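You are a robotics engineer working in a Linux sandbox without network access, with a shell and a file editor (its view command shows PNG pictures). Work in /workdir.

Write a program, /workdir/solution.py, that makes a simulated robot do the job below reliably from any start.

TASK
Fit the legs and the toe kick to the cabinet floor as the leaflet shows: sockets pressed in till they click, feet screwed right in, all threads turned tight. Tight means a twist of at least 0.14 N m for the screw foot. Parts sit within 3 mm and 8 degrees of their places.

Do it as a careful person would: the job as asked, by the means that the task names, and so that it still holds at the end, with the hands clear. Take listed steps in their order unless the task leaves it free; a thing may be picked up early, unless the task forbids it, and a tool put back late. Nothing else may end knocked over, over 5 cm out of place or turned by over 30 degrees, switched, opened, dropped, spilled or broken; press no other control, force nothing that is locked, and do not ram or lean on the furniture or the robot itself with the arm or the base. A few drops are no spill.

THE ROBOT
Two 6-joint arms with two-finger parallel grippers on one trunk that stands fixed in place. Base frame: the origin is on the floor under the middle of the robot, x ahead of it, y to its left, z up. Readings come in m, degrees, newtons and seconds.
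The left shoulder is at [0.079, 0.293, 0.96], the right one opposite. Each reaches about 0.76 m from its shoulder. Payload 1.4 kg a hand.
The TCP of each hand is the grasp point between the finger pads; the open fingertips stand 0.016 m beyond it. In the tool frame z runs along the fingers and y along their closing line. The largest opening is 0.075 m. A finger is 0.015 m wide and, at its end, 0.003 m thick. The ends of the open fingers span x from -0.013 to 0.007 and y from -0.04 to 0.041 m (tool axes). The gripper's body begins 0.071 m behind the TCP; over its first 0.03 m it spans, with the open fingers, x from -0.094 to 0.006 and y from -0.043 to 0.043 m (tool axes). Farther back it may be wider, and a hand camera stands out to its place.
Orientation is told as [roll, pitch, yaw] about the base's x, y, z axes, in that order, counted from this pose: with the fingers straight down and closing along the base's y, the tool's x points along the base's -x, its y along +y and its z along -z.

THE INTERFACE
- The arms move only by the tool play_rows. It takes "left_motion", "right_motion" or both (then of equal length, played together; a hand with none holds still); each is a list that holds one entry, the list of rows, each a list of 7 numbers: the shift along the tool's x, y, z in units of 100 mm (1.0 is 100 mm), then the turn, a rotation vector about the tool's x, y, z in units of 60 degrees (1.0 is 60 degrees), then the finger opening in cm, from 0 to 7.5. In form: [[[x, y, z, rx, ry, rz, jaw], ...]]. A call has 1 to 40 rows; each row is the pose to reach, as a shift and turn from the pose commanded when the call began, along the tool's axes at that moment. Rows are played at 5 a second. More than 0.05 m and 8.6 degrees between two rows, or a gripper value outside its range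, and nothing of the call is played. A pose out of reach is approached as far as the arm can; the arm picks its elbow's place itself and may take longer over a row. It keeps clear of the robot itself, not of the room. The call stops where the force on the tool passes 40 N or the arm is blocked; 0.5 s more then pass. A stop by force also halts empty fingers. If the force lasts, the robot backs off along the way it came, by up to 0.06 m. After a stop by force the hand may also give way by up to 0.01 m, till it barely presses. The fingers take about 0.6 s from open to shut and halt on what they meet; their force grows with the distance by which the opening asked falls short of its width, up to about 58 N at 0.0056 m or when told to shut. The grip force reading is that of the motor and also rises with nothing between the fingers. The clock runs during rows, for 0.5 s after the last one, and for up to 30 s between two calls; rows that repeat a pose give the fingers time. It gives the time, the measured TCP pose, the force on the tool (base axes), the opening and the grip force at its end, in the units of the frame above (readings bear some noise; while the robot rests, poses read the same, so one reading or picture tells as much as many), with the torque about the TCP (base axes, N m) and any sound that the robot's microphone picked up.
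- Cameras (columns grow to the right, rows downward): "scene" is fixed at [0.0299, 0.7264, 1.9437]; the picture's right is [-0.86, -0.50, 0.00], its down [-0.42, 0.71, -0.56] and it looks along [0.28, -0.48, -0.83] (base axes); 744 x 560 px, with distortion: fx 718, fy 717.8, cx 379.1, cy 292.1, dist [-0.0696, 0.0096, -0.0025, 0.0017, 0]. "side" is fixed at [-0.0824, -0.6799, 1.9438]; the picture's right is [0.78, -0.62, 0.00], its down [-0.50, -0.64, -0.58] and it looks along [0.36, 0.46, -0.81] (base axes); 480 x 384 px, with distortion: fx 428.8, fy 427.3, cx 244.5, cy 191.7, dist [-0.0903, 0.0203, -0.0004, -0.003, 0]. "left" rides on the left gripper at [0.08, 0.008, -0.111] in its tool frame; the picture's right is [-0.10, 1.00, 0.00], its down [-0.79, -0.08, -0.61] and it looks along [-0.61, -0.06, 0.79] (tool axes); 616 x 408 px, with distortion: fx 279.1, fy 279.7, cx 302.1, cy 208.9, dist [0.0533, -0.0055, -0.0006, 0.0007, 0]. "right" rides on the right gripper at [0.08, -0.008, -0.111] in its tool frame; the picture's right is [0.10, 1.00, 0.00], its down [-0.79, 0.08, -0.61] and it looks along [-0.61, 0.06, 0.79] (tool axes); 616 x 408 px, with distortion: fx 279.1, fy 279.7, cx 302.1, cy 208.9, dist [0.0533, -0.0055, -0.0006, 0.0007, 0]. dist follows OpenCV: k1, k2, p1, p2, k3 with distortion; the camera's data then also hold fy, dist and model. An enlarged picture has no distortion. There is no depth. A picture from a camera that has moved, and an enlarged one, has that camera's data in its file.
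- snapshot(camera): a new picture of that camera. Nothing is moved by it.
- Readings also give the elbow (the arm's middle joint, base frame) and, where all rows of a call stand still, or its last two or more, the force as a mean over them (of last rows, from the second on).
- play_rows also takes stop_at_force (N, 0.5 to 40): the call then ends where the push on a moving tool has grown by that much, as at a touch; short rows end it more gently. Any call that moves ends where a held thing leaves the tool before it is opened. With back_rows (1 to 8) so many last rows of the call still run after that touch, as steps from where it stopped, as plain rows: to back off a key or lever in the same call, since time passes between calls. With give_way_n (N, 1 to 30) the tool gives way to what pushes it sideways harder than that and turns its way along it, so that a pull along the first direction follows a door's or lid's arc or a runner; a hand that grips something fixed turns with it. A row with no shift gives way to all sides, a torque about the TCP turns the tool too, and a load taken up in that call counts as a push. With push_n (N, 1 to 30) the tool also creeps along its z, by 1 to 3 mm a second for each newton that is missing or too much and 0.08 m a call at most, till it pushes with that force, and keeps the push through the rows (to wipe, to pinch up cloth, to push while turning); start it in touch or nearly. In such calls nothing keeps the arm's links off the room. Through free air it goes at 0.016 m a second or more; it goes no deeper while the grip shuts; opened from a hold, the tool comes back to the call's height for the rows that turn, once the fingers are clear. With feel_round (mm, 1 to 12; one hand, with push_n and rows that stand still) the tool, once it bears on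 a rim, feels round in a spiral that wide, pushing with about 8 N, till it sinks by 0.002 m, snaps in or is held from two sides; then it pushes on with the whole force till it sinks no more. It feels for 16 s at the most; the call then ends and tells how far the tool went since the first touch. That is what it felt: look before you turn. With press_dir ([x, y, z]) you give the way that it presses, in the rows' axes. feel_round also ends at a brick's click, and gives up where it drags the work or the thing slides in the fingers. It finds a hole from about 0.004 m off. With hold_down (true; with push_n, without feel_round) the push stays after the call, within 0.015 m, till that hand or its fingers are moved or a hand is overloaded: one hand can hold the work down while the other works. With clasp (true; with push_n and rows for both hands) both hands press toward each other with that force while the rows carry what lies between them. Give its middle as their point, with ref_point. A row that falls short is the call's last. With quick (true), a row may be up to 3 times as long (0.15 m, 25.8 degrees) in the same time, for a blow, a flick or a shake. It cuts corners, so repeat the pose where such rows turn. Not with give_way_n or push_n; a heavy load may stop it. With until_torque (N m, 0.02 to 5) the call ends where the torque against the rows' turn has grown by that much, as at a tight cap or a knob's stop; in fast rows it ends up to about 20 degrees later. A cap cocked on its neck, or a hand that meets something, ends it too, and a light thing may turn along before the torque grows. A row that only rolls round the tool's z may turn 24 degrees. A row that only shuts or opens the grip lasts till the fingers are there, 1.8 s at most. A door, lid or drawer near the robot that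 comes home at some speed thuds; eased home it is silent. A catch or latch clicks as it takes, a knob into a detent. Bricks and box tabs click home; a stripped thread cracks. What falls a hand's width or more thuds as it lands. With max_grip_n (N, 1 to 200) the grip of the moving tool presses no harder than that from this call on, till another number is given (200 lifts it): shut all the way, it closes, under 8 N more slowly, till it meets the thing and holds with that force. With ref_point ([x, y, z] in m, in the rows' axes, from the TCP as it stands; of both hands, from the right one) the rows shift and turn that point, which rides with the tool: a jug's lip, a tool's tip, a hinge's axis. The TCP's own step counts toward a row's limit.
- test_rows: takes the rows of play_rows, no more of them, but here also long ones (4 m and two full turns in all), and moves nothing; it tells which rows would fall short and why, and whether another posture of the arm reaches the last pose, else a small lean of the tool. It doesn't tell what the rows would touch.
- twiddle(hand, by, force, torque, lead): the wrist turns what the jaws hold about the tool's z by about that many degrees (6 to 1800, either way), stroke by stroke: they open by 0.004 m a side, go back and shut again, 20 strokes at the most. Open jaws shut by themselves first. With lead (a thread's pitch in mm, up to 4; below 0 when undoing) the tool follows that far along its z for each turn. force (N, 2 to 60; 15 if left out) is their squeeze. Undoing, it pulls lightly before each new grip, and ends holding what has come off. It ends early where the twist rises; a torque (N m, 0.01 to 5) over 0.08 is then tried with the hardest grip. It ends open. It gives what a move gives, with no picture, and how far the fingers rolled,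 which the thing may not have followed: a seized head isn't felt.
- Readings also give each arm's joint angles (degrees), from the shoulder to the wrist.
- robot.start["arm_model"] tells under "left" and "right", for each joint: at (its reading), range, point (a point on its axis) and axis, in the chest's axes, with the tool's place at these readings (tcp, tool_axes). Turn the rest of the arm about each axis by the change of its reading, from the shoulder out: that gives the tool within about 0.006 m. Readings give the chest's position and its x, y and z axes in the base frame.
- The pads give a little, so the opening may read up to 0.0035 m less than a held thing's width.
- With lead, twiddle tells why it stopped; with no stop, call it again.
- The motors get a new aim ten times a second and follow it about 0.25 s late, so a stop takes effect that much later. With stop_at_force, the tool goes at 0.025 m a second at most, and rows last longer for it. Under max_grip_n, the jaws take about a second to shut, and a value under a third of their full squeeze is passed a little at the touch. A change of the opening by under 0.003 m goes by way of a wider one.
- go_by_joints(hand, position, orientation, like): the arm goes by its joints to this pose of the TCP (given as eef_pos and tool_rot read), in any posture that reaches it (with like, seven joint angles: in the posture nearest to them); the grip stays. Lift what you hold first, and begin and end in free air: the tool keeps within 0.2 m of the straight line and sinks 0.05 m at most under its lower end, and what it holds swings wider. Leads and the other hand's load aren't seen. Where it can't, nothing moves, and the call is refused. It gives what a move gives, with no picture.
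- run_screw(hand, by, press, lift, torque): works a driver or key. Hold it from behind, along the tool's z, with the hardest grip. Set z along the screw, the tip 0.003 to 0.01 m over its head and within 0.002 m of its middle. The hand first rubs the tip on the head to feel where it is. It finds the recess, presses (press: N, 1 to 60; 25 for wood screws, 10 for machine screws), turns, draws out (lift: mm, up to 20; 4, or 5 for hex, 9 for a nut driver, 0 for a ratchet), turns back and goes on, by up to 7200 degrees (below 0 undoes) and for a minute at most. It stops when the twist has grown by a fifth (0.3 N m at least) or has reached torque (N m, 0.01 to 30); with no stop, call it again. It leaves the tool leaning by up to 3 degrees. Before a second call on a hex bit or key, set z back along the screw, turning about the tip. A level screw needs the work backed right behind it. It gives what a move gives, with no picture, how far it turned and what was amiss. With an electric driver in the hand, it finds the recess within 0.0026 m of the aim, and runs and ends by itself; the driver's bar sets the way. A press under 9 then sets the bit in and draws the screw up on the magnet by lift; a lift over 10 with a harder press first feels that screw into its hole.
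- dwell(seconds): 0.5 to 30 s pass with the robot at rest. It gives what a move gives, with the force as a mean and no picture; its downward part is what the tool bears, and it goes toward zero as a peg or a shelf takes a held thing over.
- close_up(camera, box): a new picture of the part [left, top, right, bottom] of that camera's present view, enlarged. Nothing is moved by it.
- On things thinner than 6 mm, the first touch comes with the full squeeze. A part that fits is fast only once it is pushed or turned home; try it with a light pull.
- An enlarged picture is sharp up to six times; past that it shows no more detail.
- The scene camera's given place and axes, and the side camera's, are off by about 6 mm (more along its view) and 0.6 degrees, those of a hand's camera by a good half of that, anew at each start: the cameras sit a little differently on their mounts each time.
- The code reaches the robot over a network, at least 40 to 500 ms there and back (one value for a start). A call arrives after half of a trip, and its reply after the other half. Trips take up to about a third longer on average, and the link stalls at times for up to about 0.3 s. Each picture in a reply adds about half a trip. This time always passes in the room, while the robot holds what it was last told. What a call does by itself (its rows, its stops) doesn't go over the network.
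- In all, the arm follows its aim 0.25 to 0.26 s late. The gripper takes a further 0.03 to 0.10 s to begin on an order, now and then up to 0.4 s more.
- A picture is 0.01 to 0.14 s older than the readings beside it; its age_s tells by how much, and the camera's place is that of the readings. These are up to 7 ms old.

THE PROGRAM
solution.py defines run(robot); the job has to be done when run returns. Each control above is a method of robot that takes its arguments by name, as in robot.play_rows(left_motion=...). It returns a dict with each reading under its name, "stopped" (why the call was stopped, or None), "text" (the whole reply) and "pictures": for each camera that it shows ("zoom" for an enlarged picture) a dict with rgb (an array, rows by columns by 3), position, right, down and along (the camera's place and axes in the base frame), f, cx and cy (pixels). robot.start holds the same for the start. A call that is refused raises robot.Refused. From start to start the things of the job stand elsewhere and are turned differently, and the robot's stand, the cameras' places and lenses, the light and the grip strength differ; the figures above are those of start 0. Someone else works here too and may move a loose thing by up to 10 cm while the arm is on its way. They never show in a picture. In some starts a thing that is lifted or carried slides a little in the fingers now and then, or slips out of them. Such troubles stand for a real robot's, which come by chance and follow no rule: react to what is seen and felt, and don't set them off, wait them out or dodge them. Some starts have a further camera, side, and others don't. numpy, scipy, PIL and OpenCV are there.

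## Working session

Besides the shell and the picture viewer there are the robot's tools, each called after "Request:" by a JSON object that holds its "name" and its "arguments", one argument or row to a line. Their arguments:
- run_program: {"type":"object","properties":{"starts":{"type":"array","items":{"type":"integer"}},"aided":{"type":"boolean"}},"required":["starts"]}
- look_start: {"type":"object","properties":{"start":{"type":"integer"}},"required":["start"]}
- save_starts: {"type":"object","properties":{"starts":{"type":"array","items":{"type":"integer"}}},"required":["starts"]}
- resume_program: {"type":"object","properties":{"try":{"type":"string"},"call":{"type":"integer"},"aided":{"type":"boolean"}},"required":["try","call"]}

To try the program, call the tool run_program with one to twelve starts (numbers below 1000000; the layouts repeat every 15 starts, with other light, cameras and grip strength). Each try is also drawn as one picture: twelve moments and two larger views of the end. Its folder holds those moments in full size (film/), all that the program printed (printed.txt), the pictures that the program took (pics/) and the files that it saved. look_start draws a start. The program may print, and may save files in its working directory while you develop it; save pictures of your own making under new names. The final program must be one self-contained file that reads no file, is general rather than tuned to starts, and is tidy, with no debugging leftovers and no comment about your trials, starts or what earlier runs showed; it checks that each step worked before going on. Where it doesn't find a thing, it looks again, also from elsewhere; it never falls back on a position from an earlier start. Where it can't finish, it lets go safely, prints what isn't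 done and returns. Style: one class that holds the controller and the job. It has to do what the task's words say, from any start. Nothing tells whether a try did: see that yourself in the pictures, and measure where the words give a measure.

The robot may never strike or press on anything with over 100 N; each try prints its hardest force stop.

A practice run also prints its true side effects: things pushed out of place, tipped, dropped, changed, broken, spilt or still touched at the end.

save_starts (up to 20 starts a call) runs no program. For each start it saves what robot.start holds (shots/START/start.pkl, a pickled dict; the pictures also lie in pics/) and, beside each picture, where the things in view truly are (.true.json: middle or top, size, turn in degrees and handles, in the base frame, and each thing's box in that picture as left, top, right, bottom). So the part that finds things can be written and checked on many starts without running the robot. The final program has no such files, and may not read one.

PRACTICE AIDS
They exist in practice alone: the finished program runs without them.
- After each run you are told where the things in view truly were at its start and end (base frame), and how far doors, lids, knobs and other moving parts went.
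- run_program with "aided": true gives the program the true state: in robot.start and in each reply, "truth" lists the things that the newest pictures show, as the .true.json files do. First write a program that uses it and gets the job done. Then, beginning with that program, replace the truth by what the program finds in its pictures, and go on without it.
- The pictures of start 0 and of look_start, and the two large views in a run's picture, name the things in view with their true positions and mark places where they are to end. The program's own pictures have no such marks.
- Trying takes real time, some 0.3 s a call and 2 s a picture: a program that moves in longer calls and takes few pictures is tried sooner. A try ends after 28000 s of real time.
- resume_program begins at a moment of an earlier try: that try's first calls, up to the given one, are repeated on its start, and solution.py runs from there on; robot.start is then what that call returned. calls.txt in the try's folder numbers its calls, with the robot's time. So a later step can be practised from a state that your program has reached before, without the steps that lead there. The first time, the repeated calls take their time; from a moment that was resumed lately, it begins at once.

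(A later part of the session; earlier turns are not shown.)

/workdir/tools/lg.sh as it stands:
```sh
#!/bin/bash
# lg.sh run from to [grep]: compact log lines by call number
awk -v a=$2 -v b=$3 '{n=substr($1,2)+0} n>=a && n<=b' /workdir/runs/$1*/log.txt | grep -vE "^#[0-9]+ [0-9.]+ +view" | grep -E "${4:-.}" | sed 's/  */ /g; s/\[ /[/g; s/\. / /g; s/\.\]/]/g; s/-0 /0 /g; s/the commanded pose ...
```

```bash
cd /workdir; W=260 tools/lg.sh 018_start31 585 660; 
```

```text
#585 1109.4 fit114 see_foot<screw FOOT v[115] moved [-0.6 0.4 -2.1 0.7 0.9 0 ] at [-74.9 119.2 93.9 0.7 0.9 0 ] score 0.84 n 184
#585 1109.4 fit115 see_foot<screw FOOT v[115] moved [-0.7 0.5 -9.4 0.8 1 0 ] at [-75 119.3 94.1 0.8 1 0 ] score 0.84 n 184
#585 1109.4 fit116 see_foot<screw FOOT v[115] moved [-3.3 1.8 -6.3 -0.6 -0.7 0 ] at [-77.6 120.7 104.7 -0.6 -0.7 0 ] score 0.40 n 184
#585 1109.4 STEP the toe kick real 1974 cpu 82
#586 1114.5 l travel<park 17 tcp [-233.9 552.6 248.9] off [2.2 1.8 -0.6 -0.2 -0.2 -0.6] F [0.2 1.3 0.7] T [0.01 -0.01 -0.02] gap 75.1 0.0
#587 1120.0 r travel<take_kick 23 tcp [216.3 0.5 133 ] off [0.8 -2.5 2.2 -0.2 0.2 -0.4] F [-1.7 -0.4 0 ] T [-0.01 0.05 -0.02] gap 54.7 0.1
#588 1120.0 fit117 refit<look_closely KICK v[116] moved [5.7 -0.3 2.6 0 0 0.5] at [229.8 8.3 2.7 0.4 0.2 -0.9] score 0.90 n 119
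#588 1120.0 GRASP right toe kick [230 8 53] pitch 34 joints [20 65 42 46 -24 -68]
#589 1122.0 r move<close_on 2 tcp [222.8 4 121.9] off [1.6 1.3 2 0.2 -0.5 0 ] F [-1.6 -0.6 0 ] T [-0.04 0.01 -0.02] gap 54.7 0.2
#590 1123.8 r move<close_on 5 tcp [219.2 2.5 81.9] off [-2 -0.2 -6.5 -0.1 0.6 0 ] F [2.8 1.5 0 ] T [-0.03 0.01 0 ] gap 54.7 0.0
#591 1124.9 r settle<close_on 1 tcp [221.6 3.4 87.7] off [0.4 0.6 -0.7 0.1 -0.2 0.1] F [6.5 2.3 0.6] T [-0.03 0.02 0.02] gap 54.7 0.1
#592 1126.4 r set_gap<close_on 1 tcp [215.5 3.1 85.5] off [-5.7 0.3 -2.9 0.2 1.4 0.1] F [-2.1 -0.7 0.1] T [-0.01 0.11 0.06] gap 15.6 60.0
#593 1128.8 r move<take_kick 7 load [253.6 12.6 56.3] off [1.4 3.2 7.7 0.9 -0.9 0.4] F [-3.1 -1.7 -3.8] T [0.06 0 0 ] gap 15.6 59.6
#594 1135.7 r travel<put_kick 23 load [-125.9 6.6 56.7] off [5.9 4.4 8.3 1.5 -1.5 0.3] F [-0.3 -0.7 -2.7] T [0 -0.02 0.01] gap 15.6 59.6
#595 1135.7 fit118 regard_load<regard_kick KICK v[117] moved [-1 -6.7 0.8 -4.2 0 -0.3] at [-127.6 -0.5 57 -2.8 -1.5 0 ] score 0.76 n 63
#597 1135.7 fit119 regard_kick<put_kick KICK v[118, 119] moved [2.8 -0.5 4.1 1.1 0.5 -1 ] at [-124.8 -1 61.1 -1.7 -1 -0.9] score 0.40 n 520
#598 1139.8 r move<put_kick 6 load [-133 -0.3 30.7] off [0.6 0.1 0.7 -0.3 -0.3 -0.2] F [-0.6 0.3 -3.3] T [-0.01 -0.01 0.04] gap 15.6 59.7
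#599 1142.3 r move<put_kick 8 load [-132.7 -0.2 18.6] off [0.7 0.2 1.6 -0.2 -0.4 -0.2] F [-1.4 -0.2 0.5] T [-0.32 0.1 0.01] gap 15.6 60.2
#600 1143.5 r bear<put_kick 2 load [-136.5 -10.2 11 ] off [7.2 4.8 5.3 0.9 -2 -0.1] F [0.2 1 -1 ] T [-0.28 0.02 0.06] gap 15.6 60.0
#601 1144.6 r release<put_kick 1 load [-137.3 -13.6 8.9] off [-1.4 -2.1 -2.1 -0.7 -0.1 0 ] F [0.7 -1.2 5.5] T [-0.18 0.02 0.09] gap 15.6 60.1
#602 1145.9 r set_gap<release 1 tcp [-144.2 -14 94 ] off [-1.3 -2 -1.9 -0.7 -0.1 0 ] F [-1.1 -0.9 -0.6] T [-0.01 0.03 0.02] gap 35.7 0.0
#603 1147.8 r move<release 5 tcp [-143.9 -14.3 136.1] off [-1 -2.3 -4.7 -0.8 0.1 -0.1] F [-0.1 1.1 -1.3] T [0.02 -0.06 -0.04] gap 35.7 0.1
#604 1147.8 fit120 refit<look_closely KICK v[120] moved [0.2 0.2 -0.9 0.1 0.2 -0.3] at [-136.2 -9.9 17.1 0.1 0.2 -0.9] score 0.87 n 114
#604 1147.8 STEP the toe kick real 2022 cpu 84
#605 1154.0 r travel<park 23 tcp [-233.1 -413.1 248.9] off [0.3 0 -2 0.3 -0.1 0.4] F [0.3 0 -0.7] T [-0.03 -0.02 0.05] gap 35.7 0.0
#607 1154.0 fit121 follow_floor<hang_kick FLOOR v[121, 122] moved [-0.5 0.4 0 0 0 0 ] at [-0.5 0.4 0 0 0 0 ] score 0.71 n 382
#611 1154.0 fit122 see_tabs<hang_kick CLIP v[123, 124, 125, 126] moved [1.5 -1 0 0 0 -1 ] at [-75.2 120.4 46 0 0 -1 ] score 0.62 n 268
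#611 1154.0 fit123 see_tabs<hang_kick CLIP v[123, 124, 125, 126] moved [0.5 0.5 0 0 0 0.5] at [-75.3 -119.6 46 0 0 0.5] score 0.85 n 205
#612 1164.0 l travel<take_kick 24 tcp [-143 -5.1 151.2] off [1.2 1.3 1.3 -0.3 -0.4 0.5] F [0.1 -1.4 1.7] T [0.03 0.03 0.05] gap 55.1 0.0
#613 1164.0 fit124 refit<look_closely KICK v[127] moved [0.4 -1.7 -1.6 0.1 0.2 0.1] at [-135.8 -11.6 15.5 0.1 0.4 -0.7] score 0.84 n 107
#613 1164.0 GRASP left toe kick [-136 -12 66] pitch 6 joints [-66 42 78 53 1 26]
#614 1166.0 l move<close_on 2 tcp [-143.2 -6.9 135.9] off [0.2 1.4 1.1 0.4 -0.1 0 ] F [0 -0.6 0.1] T [0.02 -0.04 0.02] gap 55.1 0.0
#615 1167.9 l move<close_on 5 tcp [-142.5 -9.1 105.4] off [1 -0.9 2.1 -0.2 -0.1 -0.2] F [-0.4 0.8 0.9] T [0.03 -0.03 0.01] gap 55.1 0.0
#616 1169.0 l settle<close_on 1 tcp [-142.9 -8.9 103.4] off [0.6 -0.7 0.1 -0.2 -0.1 -0.2] F [2.6 -5 0.5] T [0.11 0.01 0.03] gap 55.1 0.0
#617 1170.5 l set_gap<close_on 1 tcp [-144.8 -8.4 101.1] off [-1.3 -0.1 -2.2 0.1 0.6 -0.2] F [-0.9 2.1 1 ] T [-0.19 0 -0.03] gap 15.6 60.2
#618 1172.7 l move<take_kick 6 load [-133.3 -11.6 45.5] off [-0.7 -0.5 -8.4 0.3 0.7 -0.2] F [0.4 -0.6 -4.6] T [-0.04 -0.03 0.02] gap 15.6 60.0
#619 1174.4 l move<hang_kick 4 load [-125.8 -0.2 49.6] off [-0.1 -1.1 -6.3 0.2 0.2 -0.2] F [-0.3 0 -4.5] T [-0.03 0 0.01] gap 15.6 59.9
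#620 1175.5 l settle<hang_kick 1 load [-126.5 1.4 52.5] off [-0.7 0.1 -3.4 0.5 0.3 -0.2] F [0.5 -1.2 -5 ] T [0 -0.04 -0.01] gap 15.6 60.3
#621 1176.6 l settle<hang_kick 1 load [-126 -0.7 57.7] off [-0.7 -0.9 1.7 -0.3 -0.1 -0.1] F [1.1 -0.6 -3.8] T [-0.08 -0.06 -0.06] gap 15.6 59.4
#622 1177.8 l settle<hang_kick 1 load [-126.4 0.6 57.2] off [-0.8 0.4 1.2 -0.3 0.1 -0.1] F [1.5 -4.8 -3.7] T [0.05 0.02 -0.01] gap 15.6 59.9
#623 1177.8 fit125 regard_load<regard_kick KICK v[128] moved [-0.1 1.9 1.9 1.2 0 0.2] at [-126.1 2.5 58.5 1.1 0.1 0.2] score 0.66 n 51
#623 1177.8 fit126 regard_load<regard_kick KICK v[128] moved [-0.1 2.3 2.9 1.5 0 0.1] at [-126.2 3 59.5 1.4 0.1 0 ] score 0.78 n 60
#625 1177.8 fit127 regard_kick<hang_kick KICK v[129, 130] moved [-0.1 -5.3 0.9 -1.7 0.1 0 ] at [-126.3 -2.3 60.3 -0.4 0.2 0.1] score 0.67 n 501
#626 1181.1 l move<hang_kick 2 load [-127 -0.3 58.7] off [-1.2 -0.7 2.8 -0.2 0.2 0 ] F [0.9 -1.3 -3.6] T [0 0.04 -0.02] gap 15.6 60.3
#627 1182.2 l settle<hang_kick 1 load [-127.2 0.5 55.8] off [-1.4 0 -0.1 -0.1 0.2 0.1] F [0.6 -1.1 -2.3] T [0.04 0.03 0 ] gap 15.6 60.3
#628 1183.3 l settle<hang_kick 1 load [-126.5 0.4 56.2] off [-0.9 -0.1 0.2 -0.1 0.1 0.1] F [0.8 -2.6 -3 ] T [0.03 0.01 0.05] gap 15.6 60.1
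#629 1184.5 l settle<hang_kick 1 load [-125.6 0.8 56.1] off [-0.1 0.2 0.1 0 0 -0.4] F [0.3 -1.5 -2.7] T [0 0.03 0.05] gap 15.6 59.6
#630 1186.6 l slide_kick<hang_kick 6 load [-112.2 -1.1 58.7] off [-0.2 -1 2.6 -0.5 -0.3 -0.3] F [-1.6 2.1 -3.8] T [-0.07 -0.01 0.05] gap 15.6 60.2
#631 1188.3 l slide_kick<hang_kick 4 load [-110.1 -1.2 58.5] off [-9.3 0.1 1 0.1 1.9 -0.2] F [-2.3 0.5 -4.1] T [0.01 0.07 0.11] gap 15.6 59.9
#632 1190.8 l slide_kick<hang_kick 8 load [-110.3 0.4 43.5] off [-8 -0.9 5.7 -0.2 1.4 -0.1] F [-1.2 -0.6 -1.5] T [-0.02 0.11 -0.01] gap 15.6 60.3
#633 1193.3 l slide_kick<hang_kick 8 load [-110 -0.1 17.3] off [-7.7 -1.4 7.4 -0.3 1.3 -0.1] F [-2.6 1 -1 ] T [0 0.13 0.06] gap 15.6 59.8
#633 1193.3 RESULT slide_kick True
#634 1194.4 l release<hang_kick 1 load [-111.9 -0.1 16.7] off [-1.5 -0.4 -0.4 0 0.5 -0.1] F [-3.4 4.9 -1.3] T [0.03 -0.07 0.13] gap 15.6 59.2
#635 1195.8 l set_gap<release 1 tcp [-119.6 6.1 101.2] off [-1.1 -0.2 0 0 0.3 0 ] F [-0.2 -0.9 -0.1] T [-0.03 0.05 0 ] gap 35.7 0.1
#636 1197.7 l move<release 5 tcp [-119 4.8 162 ] off [-0.5 -1.6 -4.1 0 0.3 -0.1] F [0.3 -0.6 -0.2] T [-0.02 0.04 -0.02] gap 35.7 0.2
#637 1203.0 l travel<park 22 tcp [-233.4 551.6 250 ] off [2.6 0.8 0.6 0.1 -0.2 -0.4] F [-1 -0.3 -0.6] T [0.03 -0.06 -0.05] gap 35.7 0.0
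#639 1203.0 fit128 follow_floor<hang_kick FLOOR v[131, 132] moved [-0.5 0.4 0 0 0 0 ] at [-0.5 0.4 0 0 0 0 ] score 0.66 n 399
#639 1203.0 fit129 follow_floor<hang_kick FLOOR v[131, 132] moved [-0.3 0.4 0 0 0 0 ] at [-0.5 0.4 0 0 0 0 ] score 0.56 n 492
#639 1203.0 fit130 follow_floor<hang_kick FLOOR v[131, 132] moved [0.3 -0.3 0 0 0 0.2] at [-102.7 0.4 0 0 0 0 ] score 0.28 n 492
#639 1203.0 fit131 follow_floor<hang_kick FLOOR v[131, 132] moved [1.1 1.6 0 0 0 -0.7] at [-128.7 133.7 0 0 0 0.3] score 0.22 n 464
#639 1203.0 fit132 follow_floor<hang_kick FLOOR v[131, 132] moved [0.2 -0.6 0 0 0 -0.1] at [-77.3 1 0 0 0 11 ] score 0.23 n 492
#639 1203.0 fit133 follow_floor<hang_kick FLOOR v[131, 132] moved [0.1 -0.7 0 0 0 0.2] at [10 9.5 0 0 0 6.9] score 0.26 n 492
#639 1203.0 fit134 follow_floor<hang_kick FLOOR v[131, 132] moved [0.5 -1 0 0 0 -0.1] at [79.2 -90.2 0 0 0 -0.1] score 0.19 n 489
#639 1203.0 fit135 follow_floor<hang_kick FLOOR v[131, 132] moved [0.2 0 0 0 0 0.2] at [106.6 39.1 0 0 0 19.7] score 0.18 n 492
#641 1203.0 fit136 hang_kick KICK v[133, 134] moved [-1.8 -0.5 -0.5 0 -0.2 -0.1] at [-111.7 -0.5 17.5 0 -0.2 -0.1] score 0.77 n 504
```

```bash
cd /workdir; W=230 tools/lg.sh 018_start33 809 880; 
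```

```text
#809 1326.0 fit163 see_foot<screw FOOT v[172] moved [-0.7 -0.3 -2.9 0.5 0.9 0 ] at [-75.4 119.3 93.1 0.5 0.9 0 ] score 0.84 n 184
#809 1326.0 fit164 see_foot<screw FOOT v[172] moved [-1.3 0.4 -3.7 -0.7 -0.7 0 ] at [-76 120 99.8 -0.7 -0.7 0 ] score 0.50 n 184
#809 1326.0 fit165 see_foot<screw FOOT v[172] moved [-1.6 0.7 -9.1 -0.9 -1.1 0 ] at [-76.2 120.3 101.9 -0.9 -1.1 0 ] score 0.49 n 184
#809 1326.0 STEP the toe kick real 2380 cpu 165
#810 1330.0 l travel<park 15 tcp [-229.2 493.4 247.1] off [2.7 1.4 -2 0 -0.3 -0.7] F [0.7 -0.4 -1.7] T [0.04 -0.02 0.01] gap 75.0 0.1
#812 1330.0 fit166 follow_floor<hang_kick FLOOR v[173, 174] moved [0.2 0.4 0 0 0 0 ] at [0.2 0.4 0 0 0 0 ] score 0.64 n 373
#812 1330.0 fit167 follow_floor<hang_kick FLOOR v[173, 174] moved [-0.4 0.8 0 0 0 0 ] at [0.2 0.3 0 0 0 0 ] score 0.54 n 492
#812 1330.0 fit168 follow_floor<hang_kick FLOOR v[173, 174] moved [-0.2 0.6 0 0 0 0.1] at [0 -59.8 0 0 0 -0.1] score 0.31 n 492
#812 1330.0 fit169 follow_floor<hang_kick FLOOR v[173, 174] moved [-0.3 0.4 0 0 0 -0.1] at [0.1 106.6 0 0 0 0.1] score 0.27 n 492
#812 1330.0 fit170 follow_floor<hang_kick FLOOR v[173, 174] moved [-0.2 -1.6 0 0 0 -0.5] at [-55.7 -13.5 0 0 0 9.2] score 0.19 n 492
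#812 1330.0 fit171 follow_floor<hang_kick FLOOR v[173, 174] moved [0.8 -1.4 0 0 0 0 ] at [0.2 0.3 0 0 0 0 ] score 0.53 n 492
#812 1330.0 fit172 follow_floor<hang_kick FLOOR v[173, 174] moved [0.9 -1.8 0 0 0 -0.1] at [0.1 -54.4 0 0 0 0 ] score 0.32 n 492
#812 1330.0 fit173 follow_floor<hang_kick FLOOR v[173, 174] moved [0 -0.4 0 0 0 0 ] at [-47.9 0.4 0 0 0 -0.1] score 0.35 n 492
#812 1330.0 fit174 follow_floor<hang_kick FLOOR v[173, 174] moved [0.3 -0.1 0 0 0 0 ] at [-47.8 -54.8 0 0 0 0 ] score 0.20 n 492
#816 1330.0 fit175 see_tabs<hang_kick CLIP v[175, 176, 177, 178] moved [0.5 -1 0 0 0 -0.3] at [-75.1 120.3 46 0 0 -0.1] score 0.50 n 255
#816 1330.0 fit176 see_tabs<hang_kick CLIP v[175, 176, 177, 178] moved [1.2 1.2 0 0 0 0.5] at [-74.9 -120.1 46 0 0 0.4] score 0.50 n 230
#817 1337.9 r travel<take_kick 22 tcp [-142.4 -3.6 150.1] off [-2.7 -2 1.4 0.3 0.2 -0.3] F [-0.6 -0.3 0.7] T [-0.01 0.03 0 ] gap 55.0 0.1
#818 1337.9 fit177 refit<look_closely KICK v[179] moved [0.5 2.5 -0.4 0 0.1 -0.2] at [-131.1 3.7 15.3 -0.2 0.2 -0.1] score 0.78 n 109
#818 1337.9 GRASP right toe kick [-131 4 65] pitch 3 joints [57 30 98 54 1 -27]
#819 1339.2 r move<close_on 2 tcp [-139.8 -0.6 134.3] off [-0.7 -1.6 -0.5 0.3 0.1 0.1] F [0 -0.1 -0.2] T [-0.03 0.04 -0.02] gap 55.0 0.0
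#820 1340.9 r move<close_on 5 tcp [-137.6 2.5 105.8] off [1.5 1.5 2.5 -0.1 0.2 0.1] F [-0.5 0.4 0.4] T [0 0.05 -0.02] gap 55.0 0.0
#821 1341.8 r settle<close_on 1 tcp [-138.7 0.4 102.4] off [0.3 -0.6 -1 -0.3 0.3 0 ] F [0.2 0.6 0.8] T [-0.04 0.05 0.04] gap 55.0 0.0
#822 1343.0 r set_gap<close_on 1 tcp [-140.3 -0.8 100.2] off [-1.3 -1.7 -3.1 -0.4 0.5 0 ] F [-1.9 -1.2 0.2] T [0.17 0.03 -0.02] gap 15.8 55.4
#823 1344.9 r move<take_kick 6 load [-128.8 1.3 46.8] off [-0.9 -1 -6.9 -0.9 0.8 0 ] F [-0.9 0.4 -4 ] T [0.02 0.03 0 ] gap 15.8 55.9
#824 1346.3 r move<hang_kick 4 load [-124.9 -1.7 53.6] off [0.1 -0.3 -2.5 -0.8 -0.6 -0.1] F [-0.3 -1.1 -3.9] T [-0.08 0 -0.03] gap 15.8 56.5
#825 1347.2 r settle<hang_kick 1 load [-125.3 -1.1 53.1] off [0.8 -0.4 -2.9 -0.4 0.1 0.3] F [-0.9 -1.2 -5.3] T [-0.04 -0.02 -0.07] gap 15.8 56.1
#826 1348.1 r settle<hang_kick 1 load [-125.4 -0.2 54.3] off [0.9 -0.1 -1.7 0 0.2 0 ] F [0.5 0.2 -4.4] T [-0.03 -0.03 0.01] gap 15.8 56.3
#827 1348.9 r settle<hang_kick 1 load [-125.6 0.2 56 ] off [0.3 0 0 0.1 0 0 ] F [2.2 2.7 -3.7] T [-0.05 0.06 -0.02] gap 15.8 56.1
#828 1348.9 fit178 regard_load<regard_kick KICK v[180] moved [-0.3 2.9 1.6 1.8 0 -0.3] at [-126 3.4 57.5 1.9 0 -0.3] score 0.48 n 74
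#828 1348.9 fit179 regard_load<regard_kick KICK v[180] moved [-0.5 -8.2 0.9 -3.6 0 0.3] at [-126.2 -7.7 56.7 -3.5 0 0.3] score 0.51 n 79
#830 1348.9 fit180 regard_kick<hang_kick KICK v[181, 182] moved [-1.4 -1.2 1.5 0.9 1 1.4] at [-127.6 -8.9 58.2 -2.6 1 1.7] score 0.37 n 513
#831 1351.2 r move<hang_kick 4 load [-128.9 -2.5 56.4] off [-2.9 -1.1 0.4 -0.9 0 0.2] F [1.1 1.3 -4.1] T [-0.08 0.04 -0.01] gap 15.8 56.1
#832 1352.1 r settle<hang_kick 1 load [-126.3 -1.9 56.5] off [0 -1.7 0.5 -0.1 0.2 0 ] F [1.5 2.5 -3.1] T [-0.12 0.02 -0.04] gap 15.8 55.8
#833 1353.0 r settle<hang_kick 1 load [-126.5 -1.4 56.6] off [-0.2 -1.1 0.6 -0.2 0.2 0 ] F [0.5 0.6 -3.9] T [-0.11 0.02 0.02] gap 15.8 56.3
#834 1353.8 r settle<hang_kick 1 load [-125.6 0.1 55.5] off [0.2 -0.2 -0.5 0.2 -0.1 0 ] F [-0.8 -2.5 -4.5] T [-0.04 0.01 0.01] gap 15.8 56.1
#835 1355.7 r slide_kick<hang_kick 6 load [-111.9 2.9 58.7] off [0 1.7 2.6 0.8 -0.7 0.1] F [-0.9 -0.6 -3.2] T [-0.04 0.04 0.01] gap 15.8 55.9
#836 1357.2 r slide_kick<hang_kick 4 load [-108.5 2.9 58.8] off [-7.9 -0.6 0.9 0.3 1.7 -0.4] F [-2.2 -1 -3.4] T [-0.03 0.1 -0.12] gap 15.8 56.1
#837 1359.4 r slide_kick<hang_kick 8 load [-109.7 0.3 52.7] off [-8.5 -2.3 13 0.2 1.2 -0.7] F [-2.2 1.4 1.8] T [-0.43 0.09 -0.12] gap 15.8 56.3
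#838 1361.1 r slide_kick<hang_kick 5 load [-111.5 0.7 56.1] off [0.6 0 0 0.4 -0.5 -0.1] F [-0.7 -0.7 -4.4] T [-0.07 -0.01 -0.02] gap 15.8 56.0
#838 1361.1 RESULT slide_kick False
#839 1362.1 r move<hang_kick 2 load [-123 2.2 54.8] off [2.6 0.1 -1.3 0.1 -0.2 -0.1] F [2.2 2.4 -3.6] T [-0.1 0.04 -0.03] gap 15.8 56.0
#840 1363.0 r settle<hang_kick 1 load [-124.8 2.9 57 ] off [0.7 0.6 0.9 0.3 -0.3 -0.1] F [2.6 2.8 -3.7] T [-0.03 0.05 0.02] gap 15.8 55.9
#841 1363.8 r settle<hang_kick 1 load [-124.7 2.4 56.8] off [0.9 0.2 0.8 0.2 -0.2 -0.1] F [1.3 0.1 -4.3] T [-0.07 0.02 0.01] gap 15.8 56.0
#842 1364.7 r settle<hang_kick 1 load [-127 0.5 57 ] off [-0.6 -1.3 1 -0.1 0.3 -0.1] F [-2.3 -4.6 -4.6] T [-0.03 -0.08 -0.01] gap 15.8 56.1
#843 1365.7 r move<hang_kick 2 load [-126.5 0.9 57.1] off [-0.4 -1 1.1 0 0.2 -0.2] F [-1.1 -0.8 -3.7] T [-0.08 0 -0.02] gap 15.8 55.7
#844 1366.5 r settle<hang_kick 1 load [-127 1.5 56.9] off [-0.8 -0.3 0.9 0 0.2 -0.2] F [-3.3 -5.1 -3.9] T [-0.07 0.01 0.04] gap 15.8 56.2
#845 1367.4 r settle<hang_kick 1 load [-125.7 2.2 56.1] off [0.1 0 0.1 0.1 0 0 ] F [-0.6 -1.3 -2.3] T [-0.17 0.05 0.01] gap 15.8 56.1
#846 1369.3 r slide_kick<hang_kick 6 load [-114 4.9 57 ] off [-1.8 2.2 0.9 0.5 -0.5 0.3] F [-1.6 -2.1 -4 ] T [-0.04 0.02 -0.03] gap 15.8 56.1
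#847 1370.8 r slide_kick<hang_kick 4 load [-110 4.2 55.8] off [-9.2 -0.7 -2.1 -0.1 1.8 0 ] F [-4.2 -4.6 -4.6] T [0.04 0.06 -0.15] gap 15.8 55.5
#848 1373.0 r slide_kick<hang_kick 8 load [-110.7 3.8 51.8] off [-9.2 -0.9 12.2 0.1 1.5 -0.1] F [-1.3 1.6 4.6] T [-0.38 0.06 -0.12] gap 15.8 55.9
#849 1374.7 r slide_kick<hang_kick 5 load [-111.8 3.7 54.5] off [0.2 1.4 -1.5 0.2 -0.6 0 ] F [-0.9 -0.7 -4.5] T [-0.02 -0.04 -0.02] gap 15.8 56.0
#849 1374.7 RESULT slide_kick False
#850 1375.7 r move<hang_kick 2 load [-125.4 -2.6 52.4] off [0.5 -0.1 -3.6 -0.3 0 0.2] F [0.8 2.3 -5.2] T [-0.09 0 0 ] gap 15.8 56.2
#851 1376.6 r settle<hang_kick 1 load [-124.5 -1.5 55.6] off [1 0.5 -0.5 0.1 -0.3 0.1] F [3 2.9 -5.2] T [-0.09 0.02 0.04] gap 15.8 55.7
#852 1377.5 r settle<hang_kick 1 load [-126.7 -2.8 56.5] off [-0.8 -1 0.5 0.2 0 -0.2] F [0.1 -1.1 -4 ] T [-0.02 0.02 -0.01] gap 15.8 56.1
#853 1378.3 r settle<hang_kick 1 load [-126.8 -2.4 56.2] off [-1 -0.6 0.2 0.1 -0.1 -0.1] F [0.9 0.2 -3.5] T [-0.07 0.02 0.05] gap 15.8 56.1
#854 1379.3 r move<hang_kick 2 load [-126.6 -2.7 56.3] off [-0.8 -0.9 0.3 0.2 -0.1 -0.1] F [-0.5 -0.4 -4.4] T [-0.06 0.01 -0.01] gap 15.8 56.3
#855 1380.2 r settle<hang_kick 1 load [-126.6 -2.5 56.3] off [-0.8 -0.7 0.3 0.2 -0.1 -0.1] F [0.2 -0.7 -4.2] T [-0.06 0.02 -0.01] gap 15.8 56.2
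#856 1381.1 r settle<hang_kick 1 load [-125.9 -1.5 57.4] off [0.2 0.8 1.4 -0.2 0.1 -0.1] F [-0.9 -1 -3.3] T [-0.03 -0.02 -0.02] gap 15.8 56.0
#857 1381.9 r settle<hang_kick 1 load [-125.3 -0.9 57.4] off [0.8 1.1 1.4 0 0.1 0.3] F [-0.1 1.5 -3.4] T [-0.09 0.07 0.01] gap 15.8 56.4
#858 1383.8 r slide_kick<hang_kick 6 load [-114.2 0 56.8] off [-1.4 2 0.8 0.1 -0.1 0.3] F [-1.9 -0.7 -4.8] T [-0.03 -0.02 -0.04] gap 15.8 55.8
#859 1385.2 r slide_kick<hang_kick 4 load [-109.8 -0.4 57.2] off [-8.4 -0.8 -0.7 -0.4 2.3 -0.1] F [-2.1 0.4 -4 ] T [-0.02 0.11 -0.12] gap 15.8 55.9
#860 1387.5 r slide_kick<hang_kick 8 load [-110.7 -0.4 51.3] off [-8.9 -1 11.7 -0.1 1.8 -0.3] F [-0.1 2.5 3.8] T [-0.03 0.04 -0.04] gap 15.8 55.9
#861 1389.1 r slide_kick<hang_kick 5 load [-112.6 -2.4 53.6] off [0.2 -0.1 -2.4 -0.1 -0.1 0.2] F [-0.5 0 -4.7] T [-0.02 0.07 0.02] gap 15.8 56.5
#861 1389.1 RESULT slide_kick False
#862 1390.2 r move<hang_kick 2 load [-124.8 -0.5 54.1] off [1.5 0.1 -1.9 -0.4 0.2 0.2] F [2.7 2.3 -3.7] T [-0.08 0.03 0.01] gap 15.8 56.2
#863 1391.0 r settle<hang_kick 1 load [-125.7 -1.4 54.7] off [0.6 -1 -1.3 -0.2 0.3 -0.1] F [0.8 0.8 -3.4] T [-0.08 0.05 -0.01] gap 15.8 56.0
#864 1392.0 r settle<hang_kick 1 load [-126.1 -1 55.9] off [-0.1 -0.6 -0.1 -0.2 0.1 -0.1] F [-0.3 -1.6 -5.1] T [0.04 0.06 0.05] gap 15.8 56.2
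#865 1392.0 fit181 regard_load<regard_kick KICK v[183] moved [-0.2 -4.1 -0.3 -2.3 0 -0.1] at [-126.3 -4.5 55.3 -2.5 0.1 -0.2] score 0.51 n 82
#865 1392.0 fit182 regard_load<regard_kick KICK v[183] moved [3 -8.4 0.1 -2.9 -1.8 -0.1] at [-123.1 -8.8 55.7 -3.1 -1.8 -0.3] score 0.55 n 113
#867 1392.0 fit183 regard_kick<hang_kick KICK v[184, 185] moved [1.2 -0.4 -2.2 0.8 -0.7 -1.7] at [-121.9 -9.1 53.5 -2.3 -2.4 -2 ] score 0.28 n 526
#868 1394.3 r move<hang_kick 4 load [-128.6 -2.8 56.1] off [-2.6 -1.6 0 -0.7 0.1 -0.1] F [0.9 3.4 -2.1] T [-0.17 0.03 -0.04] gap 15.8 55.8
#869 1395.2 r settle<hang_kick 1 load [-127.9 -2.4 56.3] off [-1.8 -1.6 0.3 -0.5 0.1 -0.1] F [0.3 0.8 -4.5] T [-0.11 0.01 -0.03] gap 15.8 55.8
#870 1396.0 r settle<hang_kick 1 load [-125.9 0.1 55.8] off [-0.1 0 -0.2 0 0 0.3] F [1.8 3.2 -4 ] T [-0.17 0.03 0 ] gap 15.8 55.7
#871 1397.9 r slide_kick<hang_kick 6 load [-110.3 3.1 58.9] off [1.3 1.9 2.8 0.8 -0.8 0.3] F [0.3 2.7 -3.1] T [-0.07 0.03 -0.06] gap 15.8 55.8
#872 1399.3 r slide_kick<hang_kick 4 load [-107.5 3.7 58.2] off [-7.3 0 0.3 0.3 1.7 0 ] F [3.1 6.2 -3.7] T [-0.16 0.13 -0.11] gap 15.8 56.1
#873 1401.6 r slide_kick<hang_kick 8 load [-107.8 4.8 46.1] off [-6.9 1.6 6.6 0.8 1.3 -0.3] F [2.3 4 0.5] T [0.15 0.1 0.03] gap 15.8 55.9
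#874 1403.8 r slide_kick<hang_kick 8 load [-108.9 4.1 38.5] off [-7.9 0.6 26.9 1.1 1.3 -0.2] F [0.6 0.1 11.1] T [-0.03 0.06 0.09] gap 15.8 55.4
#875 1405.6 r slide_kick<hang_kick 5 load [-112 0.4 52.7] off [1 -0.2 -3.3 0.4 0.1 0.3] F [0.1 -0.2 -5.1] T [-0.05 -0.01 -0.02] gap 15.8 55.9
#875 1405.6 RESULT slide_kick False
#876 1406.7 r move<hang_kick 2 load [-123.1 4.3 55.5] off [2.9 -0.6 -0.5 0.6 0.1 0.3] F [0.6 1.1 -4.1] T [-0.07 0.02 0.01] gap 15.8 56.5
#877 1407.5 r settle<hang_kick 1 load [-125.3 4.1 55.5] off [0.5 0 -0.6 0.1 -0.1 0 ] F [-2.3 -5.7 -5 ] T [0.01 0 0.07] gap 15.8 56.1
#878 1408.6 r move<hang_kick 2 load [-125.2 4.8 55.7] off [0.6 0.5 -0.3 0.2 -0.1 0 ] F [0.2 0.3 -4.9] T [-0.03 0.03 0.02] gap 15.8 55.6
#879 1410.4 r slide_kick<hang_kick 6 load [-113.7 7.2 57.5] off [-1.6 2.4 1.4 0.6 -0.5 0 ] F [-1.5 -1.4 -3.6] T [-0.02 0.05 -0.02] gap 15.8 55.6
#880 1411.9 r slide_kick<hang_kick 4 load [-108 6.6 58.6] off [-8.3 -0.3 0.7 -0.1 1.3 -0.4] F [-1.7 0.2 -5.4] T [-0.04 0.1 -0.06] gap 15.8 55.7
```

```bash
cd /workdir; export OMP_NUM_THREADS=1 OPENBLAS_NUM_THREADS=1; cat tools/state.py; python3 tools/state.py 018_start33:177,179,180 018_start31:124,126,127
```

```text
import sys; sys.path.insert(0,'/workdir/tools')
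from dv import *
import lib, glob
SHARED = {**{n: v for n, v in vars(lib).items() if isinstance(v, SimpleNamespace)}, **{'kind ' + n: k for n, k in KINDS.items()}}
class Loader(pickle.Unpickler):
    def persistent_load(s, n): return SHARED[n]
def unpickled(run,what):
    f = open(f'/workdir/runs/{run}/{what}.pkl', 'rb')
    while True:
        try: yield Loader(f).load()
        except EOFError: return
def views(run,numbers=None):
    out={}
    for d in unpickled(run,'views'):
        if numbers is None or d['number'] in numbers:
            d['rgb']=cv2.imdecode(d.pop('jpg'),1); d['blurs']={}; out[d['number']]=SimpleNamespace(**d)
    return out
def fits(run): return {f['n']:SimpleNamespace(**f) for f in unpickled(run,'fits')}
def states(run): return list(unpickled(run,'states'))
def show(run,ns,which=0):
    F=fits(run); V=views(run,{n for k in ns for n in F[k].views}); ims=[]
    for k in ns:
        f=F[k]
        for n in f.views if which is None else f.views[which:which+1]:
            v=V[n]; im=bright(v.rgb); draw(im,v,f.shape,f.guess,(0,120,255),f.screens,0.7)
            if f.fit: draw(im,v,f.shape,f.fit.pose,(255,0,0),f.screens,0.9)
            cv2.putText(im,f'{run[4:]} fit{k} {f.who[0]} {f.fit.score if f.fit else 0:.2f}',(5,18),0,0.55,(0,255,0),2); ims.append(im)
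    return ims
if __name__=='__main__':
    ims=[]
    for a in sys.argv[1:]:
        run,ns=a.split(':'); ims+=show(run,[int(n) for n in ns.split(',')],None)
    sheet(ims,min(len(ims),2 if len(ims)<=4 else 3),scale=1 if len(ims)<=4 else 0.8)
```

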